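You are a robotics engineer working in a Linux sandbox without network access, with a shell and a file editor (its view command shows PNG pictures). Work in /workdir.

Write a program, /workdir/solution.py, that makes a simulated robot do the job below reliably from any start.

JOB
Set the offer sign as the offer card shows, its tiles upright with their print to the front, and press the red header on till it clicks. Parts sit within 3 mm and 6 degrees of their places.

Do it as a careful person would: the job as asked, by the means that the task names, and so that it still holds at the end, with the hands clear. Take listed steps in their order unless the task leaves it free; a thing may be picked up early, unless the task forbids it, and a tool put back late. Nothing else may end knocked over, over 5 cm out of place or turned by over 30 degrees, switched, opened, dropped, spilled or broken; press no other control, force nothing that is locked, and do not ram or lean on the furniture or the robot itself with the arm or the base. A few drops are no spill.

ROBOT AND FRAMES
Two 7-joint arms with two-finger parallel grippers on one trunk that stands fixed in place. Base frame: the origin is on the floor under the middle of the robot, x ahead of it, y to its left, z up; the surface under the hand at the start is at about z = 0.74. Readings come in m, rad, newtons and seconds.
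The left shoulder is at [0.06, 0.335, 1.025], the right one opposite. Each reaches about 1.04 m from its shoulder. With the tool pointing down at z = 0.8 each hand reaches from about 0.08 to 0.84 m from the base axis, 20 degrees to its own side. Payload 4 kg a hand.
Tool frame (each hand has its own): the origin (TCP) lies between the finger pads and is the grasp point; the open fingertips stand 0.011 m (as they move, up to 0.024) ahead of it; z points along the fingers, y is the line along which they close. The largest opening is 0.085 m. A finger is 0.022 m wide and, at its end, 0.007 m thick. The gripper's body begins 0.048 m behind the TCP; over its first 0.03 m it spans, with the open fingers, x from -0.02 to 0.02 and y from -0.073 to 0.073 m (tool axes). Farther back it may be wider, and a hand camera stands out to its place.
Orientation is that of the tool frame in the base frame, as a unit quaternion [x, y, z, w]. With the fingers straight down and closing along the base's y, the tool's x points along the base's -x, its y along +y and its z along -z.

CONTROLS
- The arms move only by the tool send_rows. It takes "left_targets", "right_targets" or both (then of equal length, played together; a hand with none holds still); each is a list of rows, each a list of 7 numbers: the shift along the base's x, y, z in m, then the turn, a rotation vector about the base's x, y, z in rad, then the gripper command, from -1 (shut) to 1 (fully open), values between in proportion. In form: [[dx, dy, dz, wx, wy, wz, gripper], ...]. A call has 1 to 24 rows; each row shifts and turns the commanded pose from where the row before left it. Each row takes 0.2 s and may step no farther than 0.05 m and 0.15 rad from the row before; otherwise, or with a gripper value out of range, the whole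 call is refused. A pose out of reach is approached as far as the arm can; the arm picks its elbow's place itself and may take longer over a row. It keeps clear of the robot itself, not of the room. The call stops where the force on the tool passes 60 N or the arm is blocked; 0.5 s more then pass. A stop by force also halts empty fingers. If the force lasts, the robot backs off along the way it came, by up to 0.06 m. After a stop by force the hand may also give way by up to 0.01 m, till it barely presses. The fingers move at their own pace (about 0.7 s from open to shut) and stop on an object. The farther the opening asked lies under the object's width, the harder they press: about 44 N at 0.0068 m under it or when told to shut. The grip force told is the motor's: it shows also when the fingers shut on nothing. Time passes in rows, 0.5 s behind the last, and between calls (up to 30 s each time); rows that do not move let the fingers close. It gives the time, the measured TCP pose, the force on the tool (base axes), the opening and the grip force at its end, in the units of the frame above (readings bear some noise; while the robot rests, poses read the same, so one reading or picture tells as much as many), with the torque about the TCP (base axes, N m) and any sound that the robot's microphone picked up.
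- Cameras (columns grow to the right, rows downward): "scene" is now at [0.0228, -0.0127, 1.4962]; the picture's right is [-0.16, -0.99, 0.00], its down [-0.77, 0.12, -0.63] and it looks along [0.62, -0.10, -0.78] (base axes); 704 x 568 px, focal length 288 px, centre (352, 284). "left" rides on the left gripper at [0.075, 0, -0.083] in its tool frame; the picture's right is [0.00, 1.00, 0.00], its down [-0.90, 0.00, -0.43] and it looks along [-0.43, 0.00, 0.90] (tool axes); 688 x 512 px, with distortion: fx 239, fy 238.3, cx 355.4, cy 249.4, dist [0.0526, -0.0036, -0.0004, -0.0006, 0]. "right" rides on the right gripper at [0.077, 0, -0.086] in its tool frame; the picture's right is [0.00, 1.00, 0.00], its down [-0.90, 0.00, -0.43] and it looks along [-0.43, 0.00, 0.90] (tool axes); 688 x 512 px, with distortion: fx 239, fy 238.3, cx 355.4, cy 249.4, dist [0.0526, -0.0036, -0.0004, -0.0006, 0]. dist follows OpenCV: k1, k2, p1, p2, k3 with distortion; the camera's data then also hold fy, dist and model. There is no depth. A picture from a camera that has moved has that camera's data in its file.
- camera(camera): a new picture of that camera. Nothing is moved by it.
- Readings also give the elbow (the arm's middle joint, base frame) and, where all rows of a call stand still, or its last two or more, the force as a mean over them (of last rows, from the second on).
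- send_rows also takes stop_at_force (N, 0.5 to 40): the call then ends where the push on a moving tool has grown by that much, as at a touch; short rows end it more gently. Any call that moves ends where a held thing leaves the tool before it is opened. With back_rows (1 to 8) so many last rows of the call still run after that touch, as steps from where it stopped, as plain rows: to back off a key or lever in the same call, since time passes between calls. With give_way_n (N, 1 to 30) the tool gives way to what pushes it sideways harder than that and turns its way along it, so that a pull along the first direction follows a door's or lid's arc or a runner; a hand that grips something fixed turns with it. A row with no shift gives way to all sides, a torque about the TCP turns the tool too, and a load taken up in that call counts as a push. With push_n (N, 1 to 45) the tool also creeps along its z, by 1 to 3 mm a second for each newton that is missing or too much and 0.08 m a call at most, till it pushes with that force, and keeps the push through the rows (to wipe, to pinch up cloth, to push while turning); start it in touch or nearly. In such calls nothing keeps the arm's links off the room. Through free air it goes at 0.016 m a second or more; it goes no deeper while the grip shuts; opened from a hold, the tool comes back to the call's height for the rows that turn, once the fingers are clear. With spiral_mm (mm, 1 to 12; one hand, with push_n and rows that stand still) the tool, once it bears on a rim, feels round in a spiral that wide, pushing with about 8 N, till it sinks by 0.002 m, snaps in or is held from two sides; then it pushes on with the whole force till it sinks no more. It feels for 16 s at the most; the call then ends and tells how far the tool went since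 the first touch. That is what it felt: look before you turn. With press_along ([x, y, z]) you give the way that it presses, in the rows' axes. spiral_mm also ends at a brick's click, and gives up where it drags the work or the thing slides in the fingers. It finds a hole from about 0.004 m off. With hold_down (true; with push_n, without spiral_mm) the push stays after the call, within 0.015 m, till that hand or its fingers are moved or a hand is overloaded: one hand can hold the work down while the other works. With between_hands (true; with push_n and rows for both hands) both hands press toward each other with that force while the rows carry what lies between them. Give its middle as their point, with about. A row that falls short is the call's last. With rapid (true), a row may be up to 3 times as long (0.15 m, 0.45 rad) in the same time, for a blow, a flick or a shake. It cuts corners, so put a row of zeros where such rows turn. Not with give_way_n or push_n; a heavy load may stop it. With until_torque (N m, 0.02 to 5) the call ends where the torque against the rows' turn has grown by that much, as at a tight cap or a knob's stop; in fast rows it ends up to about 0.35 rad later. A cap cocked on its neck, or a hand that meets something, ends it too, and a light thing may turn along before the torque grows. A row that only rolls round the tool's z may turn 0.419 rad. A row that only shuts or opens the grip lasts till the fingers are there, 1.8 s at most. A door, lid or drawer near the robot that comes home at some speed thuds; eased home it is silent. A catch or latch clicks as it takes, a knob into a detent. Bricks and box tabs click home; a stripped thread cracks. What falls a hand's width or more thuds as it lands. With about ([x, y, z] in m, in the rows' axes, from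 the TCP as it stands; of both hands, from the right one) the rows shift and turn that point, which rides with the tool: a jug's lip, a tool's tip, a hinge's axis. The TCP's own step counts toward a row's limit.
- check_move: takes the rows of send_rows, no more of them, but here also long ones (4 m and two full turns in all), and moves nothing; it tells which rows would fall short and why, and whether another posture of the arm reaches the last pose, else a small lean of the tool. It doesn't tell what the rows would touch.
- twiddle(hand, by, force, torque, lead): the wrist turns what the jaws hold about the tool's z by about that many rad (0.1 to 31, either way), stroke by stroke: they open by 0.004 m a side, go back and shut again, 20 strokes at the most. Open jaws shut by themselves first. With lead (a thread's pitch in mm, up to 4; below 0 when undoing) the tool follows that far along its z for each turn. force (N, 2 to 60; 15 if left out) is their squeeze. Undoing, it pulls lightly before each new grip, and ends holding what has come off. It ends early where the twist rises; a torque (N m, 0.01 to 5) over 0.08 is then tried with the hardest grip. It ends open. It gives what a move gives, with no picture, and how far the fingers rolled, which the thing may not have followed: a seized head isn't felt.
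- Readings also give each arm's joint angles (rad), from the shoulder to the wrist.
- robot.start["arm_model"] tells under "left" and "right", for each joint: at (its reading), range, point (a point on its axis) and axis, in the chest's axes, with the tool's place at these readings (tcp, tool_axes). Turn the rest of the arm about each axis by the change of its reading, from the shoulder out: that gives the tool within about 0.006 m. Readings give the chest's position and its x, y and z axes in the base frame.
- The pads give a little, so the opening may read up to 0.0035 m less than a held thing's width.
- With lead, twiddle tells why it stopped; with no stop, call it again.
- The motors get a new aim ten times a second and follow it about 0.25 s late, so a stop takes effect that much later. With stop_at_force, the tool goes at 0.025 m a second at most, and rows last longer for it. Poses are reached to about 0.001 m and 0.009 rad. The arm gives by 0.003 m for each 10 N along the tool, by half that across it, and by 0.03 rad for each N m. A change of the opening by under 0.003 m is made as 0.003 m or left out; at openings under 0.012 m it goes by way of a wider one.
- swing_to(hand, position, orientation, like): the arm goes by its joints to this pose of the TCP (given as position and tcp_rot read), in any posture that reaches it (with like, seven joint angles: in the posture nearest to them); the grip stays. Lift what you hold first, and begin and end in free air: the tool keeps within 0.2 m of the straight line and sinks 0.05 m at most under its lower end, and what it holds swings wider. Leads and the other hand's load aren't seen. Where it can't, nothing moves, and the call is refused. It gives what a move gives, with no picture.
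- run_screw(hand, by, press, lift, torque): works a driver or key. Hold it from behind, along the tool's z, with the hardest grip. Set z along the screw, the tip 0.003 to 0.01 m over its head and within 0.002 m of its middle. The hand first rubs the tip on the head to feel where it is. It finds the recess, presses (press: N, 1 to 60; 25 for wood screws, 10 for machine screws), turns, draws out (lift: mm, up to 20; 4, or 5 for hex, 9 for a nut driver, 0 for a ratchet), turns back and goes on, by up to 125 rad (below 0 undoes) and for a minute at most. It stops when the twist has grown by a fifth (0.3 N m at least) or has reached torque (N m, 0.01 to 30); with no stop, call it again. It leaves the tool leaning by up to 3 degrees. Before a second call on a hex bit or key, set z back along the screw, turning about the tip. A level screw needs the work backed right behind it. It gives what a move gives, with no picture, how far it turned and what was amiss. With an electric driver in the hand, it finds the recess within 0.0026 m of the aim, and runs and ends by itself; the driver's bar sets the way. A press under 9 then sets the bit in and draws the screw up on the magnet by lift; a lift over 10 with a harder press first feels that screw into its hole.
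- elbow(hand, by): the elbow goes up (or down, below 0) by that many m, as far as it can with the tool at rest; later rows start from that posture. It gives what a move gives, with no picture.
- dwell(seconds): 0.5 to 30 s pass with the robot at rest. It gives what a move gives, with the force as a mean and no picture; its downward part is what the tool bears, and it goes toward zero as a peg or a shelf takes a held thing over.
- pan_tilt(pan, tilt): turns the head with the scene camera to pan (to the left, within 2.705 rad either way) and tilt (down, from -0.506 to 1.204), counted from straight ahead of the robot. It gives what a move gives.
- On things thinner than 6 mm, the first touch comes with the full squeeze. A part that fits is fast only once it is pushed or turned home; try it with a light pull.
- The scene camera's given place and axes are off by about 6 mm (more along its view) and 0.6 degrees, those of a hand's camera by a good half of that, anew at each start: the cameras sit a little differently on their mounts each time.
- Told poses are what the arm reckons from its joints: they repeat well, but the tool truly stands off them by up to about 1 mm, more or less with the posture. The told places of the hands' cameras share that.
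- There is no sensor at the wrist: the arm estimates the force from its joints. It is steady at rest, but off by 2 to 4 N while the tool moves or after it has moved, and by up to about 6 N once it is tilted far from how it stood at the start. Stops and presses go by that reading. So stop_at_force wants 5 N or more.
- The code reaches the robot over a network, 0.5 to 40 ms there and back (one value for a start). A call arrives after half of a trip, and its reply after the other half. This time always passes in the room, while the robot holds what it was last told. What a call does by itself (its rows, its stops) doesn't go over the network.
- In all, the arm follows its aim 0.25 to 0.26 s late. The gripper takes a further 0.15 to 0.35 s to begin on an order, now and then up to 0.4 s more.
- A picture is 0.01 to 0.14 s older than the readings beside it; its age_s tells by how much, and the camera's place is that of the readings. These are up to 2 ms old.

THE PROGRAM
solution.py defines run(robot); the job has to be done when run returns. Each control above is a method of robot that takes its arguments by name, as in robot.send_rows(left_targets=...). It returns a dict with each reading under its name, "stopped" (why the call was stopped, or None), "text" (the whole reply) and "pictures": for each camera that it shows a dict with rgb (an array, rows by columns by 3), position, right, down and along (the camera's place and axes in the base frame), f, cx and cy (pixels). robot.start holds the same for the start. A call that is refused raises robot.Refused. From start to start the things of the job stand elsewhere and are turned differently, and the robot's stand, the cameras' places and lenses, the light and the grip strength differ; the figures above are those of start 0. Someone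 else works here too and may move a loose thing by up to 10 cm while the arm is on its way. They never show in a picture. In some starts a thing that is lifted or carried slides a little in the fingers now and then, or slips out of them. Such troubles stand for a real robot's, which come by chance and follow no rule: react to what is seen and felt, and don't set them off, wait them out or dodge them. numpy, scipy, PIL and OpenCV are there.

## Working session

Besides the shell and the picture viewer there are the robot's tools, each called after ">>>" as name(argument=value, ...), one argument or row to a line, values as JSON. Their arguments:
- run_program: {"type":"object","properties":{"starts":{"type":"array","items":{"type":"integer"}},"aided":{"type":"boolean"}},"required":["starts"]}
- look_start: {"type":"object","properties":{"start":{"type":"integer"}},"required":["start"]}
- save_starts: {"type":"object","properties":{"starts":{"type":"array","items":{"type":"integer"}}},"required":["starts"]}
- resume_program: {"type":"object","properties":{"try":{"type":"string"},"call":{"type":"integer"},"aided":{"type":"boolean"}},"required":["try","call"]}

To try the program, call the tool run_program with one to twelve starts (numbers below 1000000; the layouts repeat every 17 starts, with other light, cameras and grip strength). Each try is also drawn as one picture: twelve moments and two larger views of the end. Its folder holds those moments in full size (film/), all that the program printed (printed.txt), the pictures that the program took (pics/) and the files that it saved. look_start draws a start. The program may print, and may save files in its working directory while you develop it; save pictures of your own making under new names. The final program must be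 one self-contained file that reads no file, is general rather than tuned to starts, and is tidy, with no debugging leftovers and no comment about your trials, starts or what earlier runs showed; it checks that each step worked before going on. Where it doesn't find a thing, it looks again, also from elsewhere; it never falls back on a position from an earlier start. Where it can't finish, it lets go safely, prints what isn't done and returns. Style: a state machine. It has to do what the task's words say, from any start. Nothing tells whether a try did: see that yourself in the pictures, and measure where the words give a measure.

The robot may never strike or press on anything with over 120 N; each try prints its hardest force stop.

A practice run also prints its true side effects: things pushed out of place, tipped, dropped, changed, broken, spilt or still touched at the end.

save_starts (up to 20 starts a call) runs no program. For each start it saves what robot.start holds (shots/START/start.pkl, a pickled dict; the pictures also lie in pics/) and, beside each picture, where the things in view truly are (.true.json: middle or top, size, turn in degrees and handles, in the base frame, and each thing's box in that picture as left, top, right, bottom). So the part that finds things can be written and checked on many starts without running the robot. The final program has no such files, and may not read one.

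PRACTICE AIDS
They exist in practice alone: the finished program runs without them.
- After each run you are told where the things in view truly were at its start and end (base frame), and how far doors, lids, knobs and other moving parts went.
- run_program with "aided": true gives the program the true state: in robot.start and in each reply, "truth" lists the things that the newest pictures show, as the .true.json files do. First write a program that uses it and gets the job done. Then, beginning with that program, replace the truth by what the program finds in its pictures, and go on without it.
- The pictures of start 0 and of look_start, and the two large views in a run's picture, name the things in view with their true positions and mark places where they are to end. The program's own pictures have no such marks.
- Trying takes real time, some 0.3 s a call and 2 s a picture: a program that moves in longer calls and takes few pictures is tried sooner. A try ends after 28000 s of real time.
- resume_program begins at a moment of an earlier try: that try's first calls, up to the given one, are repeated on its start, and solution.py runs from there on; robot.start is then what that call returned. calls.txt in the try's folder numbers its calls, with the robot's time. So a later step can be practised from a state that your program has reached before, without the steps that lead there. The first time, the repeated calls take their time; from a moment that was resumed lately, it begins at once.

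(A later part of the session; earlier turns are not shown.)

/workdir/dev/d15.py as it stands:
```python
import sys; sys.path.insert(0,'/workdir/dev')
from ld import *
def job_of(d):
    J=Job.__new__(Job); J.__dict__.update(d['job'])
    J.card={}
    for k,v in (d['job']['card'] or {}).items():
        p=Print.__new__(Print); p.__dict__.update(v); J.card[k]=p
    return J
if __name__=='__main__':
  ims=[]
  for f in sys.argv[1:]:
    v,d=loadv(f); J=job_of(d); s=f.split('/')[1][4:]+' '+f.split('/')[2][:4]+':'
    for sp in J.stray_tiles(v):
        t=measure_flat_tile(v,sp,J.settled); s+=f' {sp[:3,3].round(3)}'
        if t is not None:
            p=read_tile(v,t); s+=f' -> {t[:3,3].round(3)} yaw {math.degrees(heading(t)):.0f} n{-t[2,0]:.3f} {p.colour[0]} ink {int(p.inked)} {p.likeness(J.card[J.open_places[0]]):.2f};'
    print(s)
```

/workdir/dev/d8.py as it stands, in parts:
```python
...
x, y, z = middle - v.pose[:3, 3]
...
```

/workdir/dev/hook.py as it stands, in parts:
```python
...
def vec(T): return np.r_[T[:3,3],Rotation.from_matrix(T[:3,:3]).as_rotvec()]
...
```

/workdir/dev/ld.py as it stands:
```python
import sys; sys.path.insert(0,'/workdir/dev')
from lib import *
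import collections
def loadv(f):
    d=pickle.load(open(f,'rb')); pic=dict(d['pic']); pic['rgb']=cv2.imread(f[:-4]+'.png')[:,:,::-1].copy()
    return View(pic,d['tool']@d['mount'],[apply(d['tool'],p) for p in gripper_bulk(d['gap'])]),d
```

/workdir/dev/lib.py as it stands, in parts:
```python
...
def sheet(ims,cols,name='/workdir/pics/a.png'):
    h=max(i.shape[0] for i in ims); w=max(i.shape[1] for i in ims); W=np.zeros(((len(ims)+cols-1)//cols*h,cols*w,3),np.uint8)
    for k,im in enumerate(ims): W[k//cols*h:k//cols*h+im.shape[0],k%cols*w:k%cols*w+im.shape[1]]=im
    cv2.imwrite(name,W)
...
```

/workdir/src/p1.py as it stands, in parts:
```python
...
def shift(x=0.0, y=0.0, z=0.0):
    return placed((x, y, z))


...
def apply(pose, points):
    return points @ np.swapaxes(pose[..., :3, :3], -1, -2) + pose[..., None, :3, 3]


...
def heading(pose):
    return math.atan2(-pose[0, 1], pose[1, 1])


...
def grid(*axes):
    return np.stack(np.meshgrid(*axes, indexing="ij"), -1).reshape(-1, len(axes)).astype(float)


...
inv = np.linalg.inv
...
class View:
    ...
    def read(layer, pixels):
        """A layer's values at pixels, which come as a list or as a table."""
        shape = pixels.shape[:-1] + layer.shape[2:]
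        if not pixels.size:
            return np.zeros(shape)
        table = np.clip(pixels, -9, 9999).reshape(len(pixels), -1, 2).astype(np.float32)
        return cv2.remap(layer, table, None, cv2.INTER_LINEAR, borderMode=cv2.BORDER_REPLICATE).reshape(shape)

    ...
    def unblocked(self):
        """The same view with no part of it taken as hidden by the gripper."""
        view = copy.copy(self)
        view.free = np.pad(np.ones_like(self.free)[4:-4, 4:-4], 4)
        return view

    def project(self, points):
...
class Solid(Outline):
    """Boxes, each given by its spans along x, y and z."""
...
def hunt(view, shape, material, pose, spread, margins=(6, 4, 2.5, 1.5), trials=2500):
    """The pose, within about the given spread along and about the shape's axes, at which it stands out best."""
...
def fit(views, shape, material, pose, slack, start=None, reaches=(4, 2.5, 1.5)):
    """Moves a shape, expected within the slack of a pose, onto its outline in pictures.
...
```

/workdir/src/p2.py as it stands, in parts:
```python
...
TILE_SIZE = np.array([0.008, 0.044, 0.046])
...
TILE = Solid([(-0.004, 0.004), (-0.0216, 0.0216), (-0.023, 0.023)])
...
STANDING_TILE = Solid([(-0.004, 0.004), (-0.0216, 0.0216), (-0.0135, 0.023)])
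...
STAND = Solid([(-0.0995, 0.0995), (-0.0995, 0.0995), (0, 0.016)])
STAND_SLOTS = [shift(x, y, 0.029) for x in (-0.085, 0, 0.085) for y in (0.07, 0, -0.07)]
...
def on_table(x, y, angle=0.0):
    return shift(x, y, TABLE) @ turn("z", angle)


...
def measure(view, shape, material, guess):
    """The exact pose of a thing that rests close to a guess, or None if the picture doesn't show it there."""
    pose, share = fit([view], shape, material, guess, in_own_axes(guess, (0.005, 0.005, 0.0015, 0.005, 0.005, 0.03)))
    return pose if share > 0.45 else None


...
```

```bash
cd /workdir && cat > dev/d23.py <<'EOF'
import sys; sys.path.insert(0,'/workdir/dev')
from d15 import *
from multiprocessing import Pool
def one(f):
    v,d=loadv(f); J=job_of(d)
    if d['tool'][2,3]<0.82: return None
    place=J.open_places[0]; side,slot=J.sources[place]
    st=measure(v,STAND,'wood',J.stands[side])
    if st is None: return None
    e=on_table(*st[:2,3],heading(st))@STAND_SLOTS[slot]
    p0,s0=fit([v], STANDING_TILE, "any", e, (0.002, 0.002, 0.0005, 0.003, 0.003, 0.01), reaches=(5, 3, 2, 1.5))
    face = grid([-TILE_SIZE[0] / 2], np.linspace(-0.013, 0.013, 9), np.linspace(-0.016, 0.016, 9)); px=v.project(apply(e,face))
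    top = grid([-.002,0,.002], np.linspace(-0.016, 0.016, 9), [0.023]); pt=v.project(apply(e,top))
    c=J.card[place].colour
    return f,(side,slot) in J.standing,s0,v.read(v.like[c],px).mean(),v.read(v.like['wood'],px).mean(),v.read(v.like['wood'],pt).mean(),c
if __name__=='__main__':
    fs=sorted(glob.glob('runs/022_*/v*_pick_tile*.pkl')+glob.glob('runs/02[01]_*/v*_pick_tile*.pkl')+glob.glob('runs/019_*/v*_pick_tile*.pkl'))
    R=[r for r in Pool(os.cpu_count()).map(one,fs) if r]
    for flag in (True,False):
        A=np.array([r[2:6] for r in R if r[1]==flag]); print(flag,len(A)); print(np.percentile(A,[0,5,50,95,100],axis=0).round(2).T)
    for r in R:
        if (r[1] and (r[2]<.7 or r[3]<.45)) or (not r[1] and (r[2]>.4 or r[3]>.15)): print(r[0][5:22],r[1],np.round(r[2:6],2),r[6])
EOF
time python3 dev/d23.py | head -60
```

```text
True 128
[[0.59 0.8  1.   1.   1.  ]
 [0.   0.58 1.   1.   1.  ]
 [0.   0.   0.   1.   1.  ]
 [0.   0.   0.   1.   1.  ]]
False 51
[[0.16 0.21 0.48 0.73 0.98]
 [0.   0.   0.   1.   1.  ]
 [0.02 0.16 0.69 1.   1.  ]
 [0.06 0.27 0.69 1.   1.  ]]
019_start0/v047_p False [0.98 1.   1.   1.  ] yellow
019_start0/v081_p False [0.48 0.   0.81 0.67] yellow
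019_start0/v106_p False [0.46 0.   0.84 0.69] yellow
019_start0/v131_p False [0.46 0.   0.84 0.67] yellow
019_start0/v156_p False [0.48 0.   0.83 0.67] yellow
019_start0/v181_p False [0.46 0.   0.83 0.67] yellow
019_start0/v206_p False [0.46 0.   0.83 0.7 ] yellow
019_start0/v231_p False [0.47 0.   0.87 0.79] yellow
019_start1/v048_p False [0.57 0.04 0.69 0.91] yellow
019_start1/v104_p False [0.56 0.   0.86 0.96] yellow
019_start1/v270_p False [0.52 0.   0.91 1.  ] yellow
019_start1/v311_p False [0.6  0.   0.88 1.  ] yellow
019_start2/v047_p False [0.65 0.   0.26 0.37] yellow
019_start2/v086_p False [0.63 0.   0.16 0.27] yellow
019_start2/v133_p False [0.65 0.   0.16 0.27] yellow
019_start2/v163_p False [0.63 0.   0.18 0.28] yellow
019_start2/v210_p False [0.65 0.   0.17 0.26] yellow
019_start2/v253_p False [0.66 0.   0.17 0.28] yellow
019_start2/v292_p False [0.67 0.   0.19 0.3 ] yellow
021_start0/v047_p False [0.42 0.45 0.68 0.71] yellow
021_start0/v056_p False [0.4  0.45 0.69 0.68] yellow
021_start0/v063_p False [0.38 0.45 0.68 0.72] yellow
021_start0/v070_p False [0.46 0.45 0.65 0.73] yellow
021_start0/v079_p False [0.34 0.45 0.69 0.71] yellow
021_start0/v086_p False [0.4  0.45 0.63 0.68] yellow
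021_start0/v093_p False [0.46 0.45 0.68 0.71] yellow
021_start1/v048_p False [0.41 1.   0.99 1.  ] yellow
021_start1/v059_p False [0.62 1.   1.   1.  ] yellow
021_start1/v070_p False [0.67 1.   1.   1.  ] yellow
021_start1/v081_p False [0.65 1.   1.   1.  ] yellow
021_start1/v092_p False [0.67 1.   1.   1.  ] yellow
021_start1/v103_p False [0.67 1.   1.   1.  ] yellow
021_start1/v114_p False [0.63 1.   1.   1.  ] yellow
021_start2/v047_p False [0.92 1.   1.   1.  ] yellow
021_start2/v080_p False [0.5  0.   0.67 0.56] yellow
021_start2/v308_p False [0.51 0.   0.19 0.9 ] yellow
021_start4/v047_p False [0.49 0.01 0.23 0.35] yellow
021_start4/v164_p False [0.48 0.   0.88 0.98] yellow
021_start4/v198_p True [0.64 1.   0.14 0.1 ] yellow
022_start36/v092_ True [0.69 0.9  0.9  1.  ] yellow
022_start38/v149_ True [1.   0.34 0.01 0.  ] white
022_start39/v037_ True [0.59 0.58 1.   1.  ] yellow
022_start39/v095_ True [0.62 0.45 0.79 1.  ] yellow
022_start40/v148_ True [1.   0.4  0.03 0.04] white
022_start41/v093_ True [0.98 0.38 1.   1.  ] yellow
022_start42/v149_ True [1. 0. 0. 0.] white
022_start42/v295_ False [0.79 0.4  0.68 0.67] white
real	0m8.146s
user	0m13.028s
sys	0m2.680s
```

```bash
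cd /workdir && cat > dev/d24.py <<'EOF'
import sys; sys.path.insert(0,'/workdir/dev')
from d15 import *
from multiprocessing import Pool
TOP=Solid([(-0.004, 0.004), (-0.0216, 0.0216), (0.0229, 0.023)])
class Group:
    def __init__(s,*sh): s.sh=sh
    def samples(s,view,pose): return tuple(map(np.concatenate,zip(*(x.samples(view,pose) for x in s.sh))))
G=Group(TILE,TOP)
def one(f):
    v,d=loadv(f); J=job_of(d); e=d['tool']@J.held; v=v.unblocked()
    p,s=fit([v], G, "any", e, (0.0015, 0.0003, 0.001, 0.004, 0.02, 0.004), reaches=(3, 2, 1.5))
    _,st=fit([v], TOP, "any", e, (0.0015, 0.0003, 0.001, 0.004, 0.02, 0.004), reaches=(3, 2, 1.5))
    start = hunt(v, G, "any", e, (0.012, 0.001, 0.012, 0, 0.2, 0), (2, 1.5, 1.5, 1), 7000)
    q,t=fit([v], G, "any", e, (0.005, 0.0003, 0.005, 0.004, 0.1, 0.004), start, (2, 1.5))
    low=lambda P:(inv(e)@P@shift(z=-.023))[:3,3]*1000+(0,0,23)
    return f,s,t,low(p),low(q),vec(inv(e)@q)[4],st
if __name__=='__main__':
    fs=sorted(glob.glob('runs/022_*/v*insert_tile*.pkl')+glob.glob('runs/021_*/v*insert_tile*.pkl'))
    R=Pool(os.cpu_count()).map(one,fs); pickle.dump(R,open('/tmp/held.pkl','wb'))
    s=np.array([r[1] for r in R]); t=np.array([r[2] for r in R]); print(len(R),np.percentile(s,[1,5,10,25,50]),np.percentile(t-s,[1,10,50,90,99]),np.percentile([r[6] for r in R],[1,5,10,25,50]))
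    for r in R:
        if r[1]<.68 or r[2]-r[1]>.12 or r[6]<.7: print(r[0][5:22],round(r[1],2),round(r[6],2),'|',round(r[2],2),r[3].round(1),r[4].round(1),round(r[5],2))
EOF
time python3 dev/d24.py | head -50
```

```text
244 [0.2775 0.4451 0.5319 0.6458 0.7412] [-0.3114 -0.0938  0.0124  0.1886  0.3736] [0.1665 0.3389 0.4333 0.5762 0.7279]
021_start2/v054_i 0.27 0.16 | 0.67 [-0.3 -0.   0.4] [ 0.9 -0.   7.3] 0.19
021_start2/v056_i 0.64 0.52 | 0.78 [ 0.3 -0.6 -1.1] [ 0.5 -0.6  5.7] 0.02
021_start4/v136_i 0.66 0.62 | 0.97 [ 0.2  0.2 -0.3] [ 1.2  0.3 -5.6] -0.02
021_start4/v138_i 0.6 0.56 | 0.93 [ 0.5 -0.  -0.5] [ 1.3  0.1 -5.5] -0.04
022_start34/v040_ 0.35 0.27 | 0.33 [-0.4  0.   0.1] [-0.4  0.  -0. ] -0.0
022_start34/v042_ 0.53 0.45 | 0.46 [-0.2  0.  -0.7] [ 3.2 -0.1 -6. ] -0.12
022_start34/v060_ 0.58 0.77 | 0.76 [-0.7 -0.  -1.8] [ -2.2   0.4 -10.6] -0.02
022_start34/v062_ 0.57 0.73 | 0.75 [-0.2 -0.  -1.4] [ -1.7   0.4 -10.2] -0.03
022_start34/v080_ 0.28 0.19 | 0.59 [-0.5  0.1  0.9] [-2.5 -0.  -9.2] -0.19
022_start34/v082_ 0.27 0.16 | 0.62 [ 0.  -0.1 -0.4] [ -2.2  -0.1 -11. ] -0.18
022_start34/v120_ 0.67 0.63 | 0.71 [-0.7  0.  -1.1] [ 3.  -0.2 -7.6] -0.13
022_start34/v142_ 0.65 0.58 | 0.93 [-0.1  0.3 -2.5] [-0.7  1.3 -9.2] -0.03
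022_start34/v157_ 0.72 0.66 | 0.87 [-0.3  0.1 -3.2] [-0.6  1.  -9.4] -0.02
022_start34/v159_ 0.82 0.68 | 0.87 [-0.2  0.5 -3.8] [-0.5  1.1 -8. ] -0.02
022_start34/v199_ 0.75 0.67 | 0.7 [-0.2  0.  -0.6] [ 2.4 -0.3 -7.5] -0.12
022_start34/v217_ 0.67 0.6 | 0.67 [-0.8  0.  -0.8] [-0.9  0.1 -1.4] 0.01
022_start34/v219_ 0.67 0.59 | 0.63 [-0.2  0.  -0.9] [  1.4  -0.5 -12.7] -0.13
022_start34/v234_ 0.65 0.64 | 0.63 [-0.6  0.  -1.2] [-0.7  0.1 -2. ] 0.01
022_start34/v236_ 0.73 0.67 | 0.65 [-0.2  0.  -0.8] [-1.5 -0.2 -8.4] -0.21
022_start35/v040_ 0.6 0.55 | 0.65 [-0.2  0.1 -3.1] [ 5.3 -0.1 11. ] 0.14
022_start35/v042_ 0.62 0.57 | 0.6 [-0.3 -0.  -2.2] [-1.3 -0.  -8.5] -0.21
022_start35/v060_ 0.68 0.62 | 0.58 [-0.5 -0.  -1.4] [-1.6 -0.  -8. ] -0.2
022_start35/v062_ 0.64 0.58 | 0.59 [-0.2 -0.1 -1.1] [-1.2 -0.1 -7.4] -0.2
022_start35/v079_ 0.65 0.59 | 0.64 [-0.7  0.  -1.8] [-1.1 -0.1 -4. ] -0.01
022_start35/v081_ 0.64 0.62 | 0.67 [-0.2 -0.  -1.5] [-0.4  0.  -2.5] -0.01
022_start35/v118_ 0.71 0.69 | 0.96 [-1.   0.1 -2.3] [-2.1  1.  -7.6] -0.01
022_start35/v120_ 0.67 0.59 | 0.84 [-0.2  0.1 -1.1] [-1.1  0.9 -5.7] -0.02
022_start35/v195_ 0.68 0.58 | 0.82 [-0.1 -0.  -0.7] [-1.1  0.7 -6.1] -0.02
022_start36/v041_ 0.66 0.59 | 0.7 [-0.6 -0.  -1.4] [ 1.7  0.1 10.7] 0.2
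022_start36/v043_ 0.62 0.56 | 0.64 [-0.2 -0.  -0.6] [ 1.9 -0.  10.5] 0.19
022_start36/v060_ 0.6 0.58 | 0.79 [-0.6 -0.  -1.2] [ -2.4  -0.1 -14. ] -0.03
022_start36/v062_ 0.57 0.73 | 0.69 [-0.1  0.  -1.2] [  0.9   0.1 -12.4] -0.09
022_start36/v080_ 0.54 0.46 | 0.54 [-0.4 -0.  -1.3] [-0.6  0.4 -3. ] -0.18
022_start36/v082_ 0.51 0.46 | 0.65 [-0.1 -0.  -0.7] [-1.1  0.2 -6.9] -0.2
022_start36/v119_ 0.68 0.61 | 0.89 [-1.2  0.1 -2.1] [-2.2  1.3 -9.4] -0.02
022_start36/v121_ 0.65 0.77 | 0.67 [-0.1  0.1 -1. ] [  2.7   0.6 -13.2] 0.04
022_start36/v155_ 0.7 0.53 | 0.88 [-0.3  0.  -2.9] [ -0.6   0.9 -10.4] -0.02
022_start36/v157_ 0.68 0.57 | 0.95 [-0.1  0.1 -1.6] [-15.    0.1 -13.3] 0.12
022_start36/v175_ 0.73 0.63 | 0.84 [-0.5  0.  -1.9] [-1.6  1.  -7.9] -0.02
022_start37/v040_ 0.64 0.59 | 0.57 [-0.4  0.  -1.7] [-1.3 -0.1 -7.5] -0.2
022_start37/v042_ 0.64 0.57 | 0.65 [-0.2 -0.  -1.2] [-0.3 -0.  -2. ] -0.01
022_start37/v060_ 0.5 0.36 | 0.48 [-0.5 -0.  -0.7] [-1.  -0.5 -4.1] -0.18
022_start37/v062_ 0.65 0.69 | 0.69 [-0.3  0.1 -1.4] [-0.7  0.4 -3.2] -0.01
022_start37/v080_ 0.52 0.45 | 0.58 [-0.5  0.  -1.4] [-0.5 -0.6 -2.1] -0.18
022_start37/v082_ 0.54 0.47 | 0.59 [-0.2  0.  -1.1] [ -1.7   0.3 -10.5] -0.21
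022_start37/v102_ 0.63 0.53 | 0.9 [-0.2  0.2 -1.4] [ -1.    0.  -15.5] -0.03
022_start37/v120_ 0.74 0.77 | 0.89 [-0.7  0.  -2.2] [-2.1  1.2 -9.2] -0.02
022_start37/v122_ 0.71 0.76 | 0.84 [-0.3 -0.  -1.9] [-1.4  1.  -8.1] -0.03
022_start37/v140_ 0.71 0.63 | 0.51 [ 0.7  0.1 -1.4] [ 4.7  0.2 18.8] 0.2Exception ignored on flushing sys.stdout:
BrokenPipeError: [Errno 32] Broken pipe

real	0m26.592s
user	0m48.451s
sys	0m3.081s
```

```bash
cd /workdir && cat > solution.py <<'EOF'
import cv2
def run(robot):
    r = robot.camera(camera="left")
    print(r["left_position"] if "left_position" in r else robot.start["left_position"], robot.start["left_tcp_rot"])
    robot.swing_to(hand="right", position=[0.66, -0.30, 1.0], orientation=[0.5792, 0.5792, -0.4056, 0.4056]) if False else None
    for cam in ("left", "right", "scene"):
        r = robot.camera(camera=cam)
        print([t for t in r["truth"] if "letter l" in str(t)])
        cv2.imwrite(cam + "_x.png", r["pictures"][cam]["rgb"][:, :, ::-1])
EOF
```

```text
(no output)
```

>>> resume_program(
  try="022_start42",
  call=301,
  aided=true,
)

```text
start 42: the program ran to its end; ended at 491 s after 4 calls; force stops 0; side effects: offer l is still touched; picture: runs/023_start42/film.png
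truly, at the start (base frame, m): letter n tile middle [0.572, 0.276, 0.769], turned -89.0 degrees; figure seven tile middle [0.573, 0.206, 0.769], turned -89.0 degrees; letter s tile middle [0.574, 0.136, 0.769], turned -89.0 degrees; stroke tile middle [0.657, 0.277, 0.769], turned -89.0 degrees; letter d tile middle [0.659, 0.137, 0.769], turned -89.0 degrees; letter l tile middle [0.742, 0.278, 0.769], turned -89.0 degrees; letter p tile middle [0.479, -0.229, 0.769], turned -109.0 degrees; letter y tile middle [0.456, -0.295, 0.769], turned -109.0 degrees; rupee tile middle [0.434, -0.362, 0.769], turned -109.0 degrees; letter i tile middle [0.56, -0.257, 0.769], turned -109.0 degrees; figure nine tile middle [0.537, -0.323, 0.769], turned -109.0 degrees; letter o tile middle [0.514, -0.389, 0.769], turned -109.0 degrees; red sign header middle [0.541, -0.057, 0.759], turned -87.0 degrees
truly, at the end (base frame, m): letter n tile middle [0.669, -0.034, 0.831], turned -90.0 degrees; figure seven tile middle [0.67, -0.034, 0.785], turned -90.0 degrees; letter s tile middle [0.562, 0.125, 0.769], turned -84.0 degrees; stroke tile middle [0.671, -0.137, 0.785], turned -90.0 degrees; letter d tile middle [0.646, 0.134, 0.769], turned -84.0 degrees; letter l tile middle [0.665, -0.085, 0.953], turned -90.0 degrees; letter p tile middle [0.479, -0.229, 0.769], turned -109.0 degrees; letter y tile middle [0.457, -0.296, 0.769], turned -109.0 degrees; rupee tile middle [0.67, 0.017, 0.785], turned -90.0 degrees; letter i tile middle [0.56, -0.257, 0.769], turned -109.0 degrees; figure nine tile middle [0.67, -0.086, 0.785], turned -90.0 degrees; letter o tile middle [0.67, 0.017, 0.831], turned -91.0 degrees; red sign header middle [0.541, -0.057, 0.759], turned -87.0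 degrees; figure one tile middle [0.617, -0.351, 0.769], turned -109.0 degrees; tile stand middle [0.537, -0.323, 0.748], turned -109.0 degrees; figure six tile middle [0.639, 0.203, 0.769], turned -84.0 degrees
[0.6639, -0.0859, 0.979] [0.974, 0.001, 0.225, -0.001]
[{'name': 'letter l tile', 'centre': [0.665, -0.085, 0.954], 'size': [0.044, 0.008, 0.046], 'yaw': -90.0, 'tilt': 9, 'foot_top_z': [0.93, 0.977]}]
[{'name': 'letter l tile', 'centre': [0.665, -0.085, 0.954], 'size': [0.044, 0.008, 0.046], 'yaw': -90.0, 'tilt': 9, 'foot_top_z': [0.93, 0.977]}]
[{'name': 'letter l tile', 'centre': [0.665, -0.085, 0.953], 'size': [0.044, 0.008, 0.046], 'yaw': -90.0, 'tilt': 9, 'foot_top_z': [0.93, 0.977]}]
```

```bash
cd /workdir && cat > dev/d25.py <<'EOF'
import sys; sys.path.insert(0,'/workdir/dev')
from d15 import *
ims=[]
fs=[f'runs/022_start{s}_insert_tile_{h}.pkl' for s,h in ()]
fs=[glob.glob(f'runs/{a}*insert*.pkl')[0] for a in ('022_start34/v040','022_start34/v080','022_start34/v100','022_start35/v212','022_start36/v250','022_start37/v140','022_start38/v099','022_start42/v302','021_start4/v136','021_start2/v054','022_start40/v041','022_start44/v2[0-3]')]
for f in fs:
    v,d=loadv(f); im=(255*(v.image[:,:,::-1]/255)**.7).astype(np.uint8)[200:370,275:435]
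    ims.append(cv2.resize(im,None,fx=2,fy=2,interpolation=cv2.INTER_CUBIC))
sheet(ims,4)
EOF
python3 dev/d25.py; python3 -c "
import pickle,numpy as np
for r in pickle.load(open('/tmp/held.pkl','rb')):
    if 'start42/v30' in r[0]: print(r[0][5:22],*[np.round(x,2) for x in r[1:]])"
```

```text
022_start42/v302_ 0.55 0.94 [-0.73 -0.26 -1.89] [-0.58 -0.02 -2.35] -0.15 0.45
022_start42/v304_ 0.56 0.87 [-0.3  -0.02 -2.52] [ 0.04  0.02 -1.61] -0.18 0.45
022_start42/v308_ 0.52 0.63 [-0.13  0.01 -2.32] [-8.68  0.09  0.19] -0.14 0.42
```

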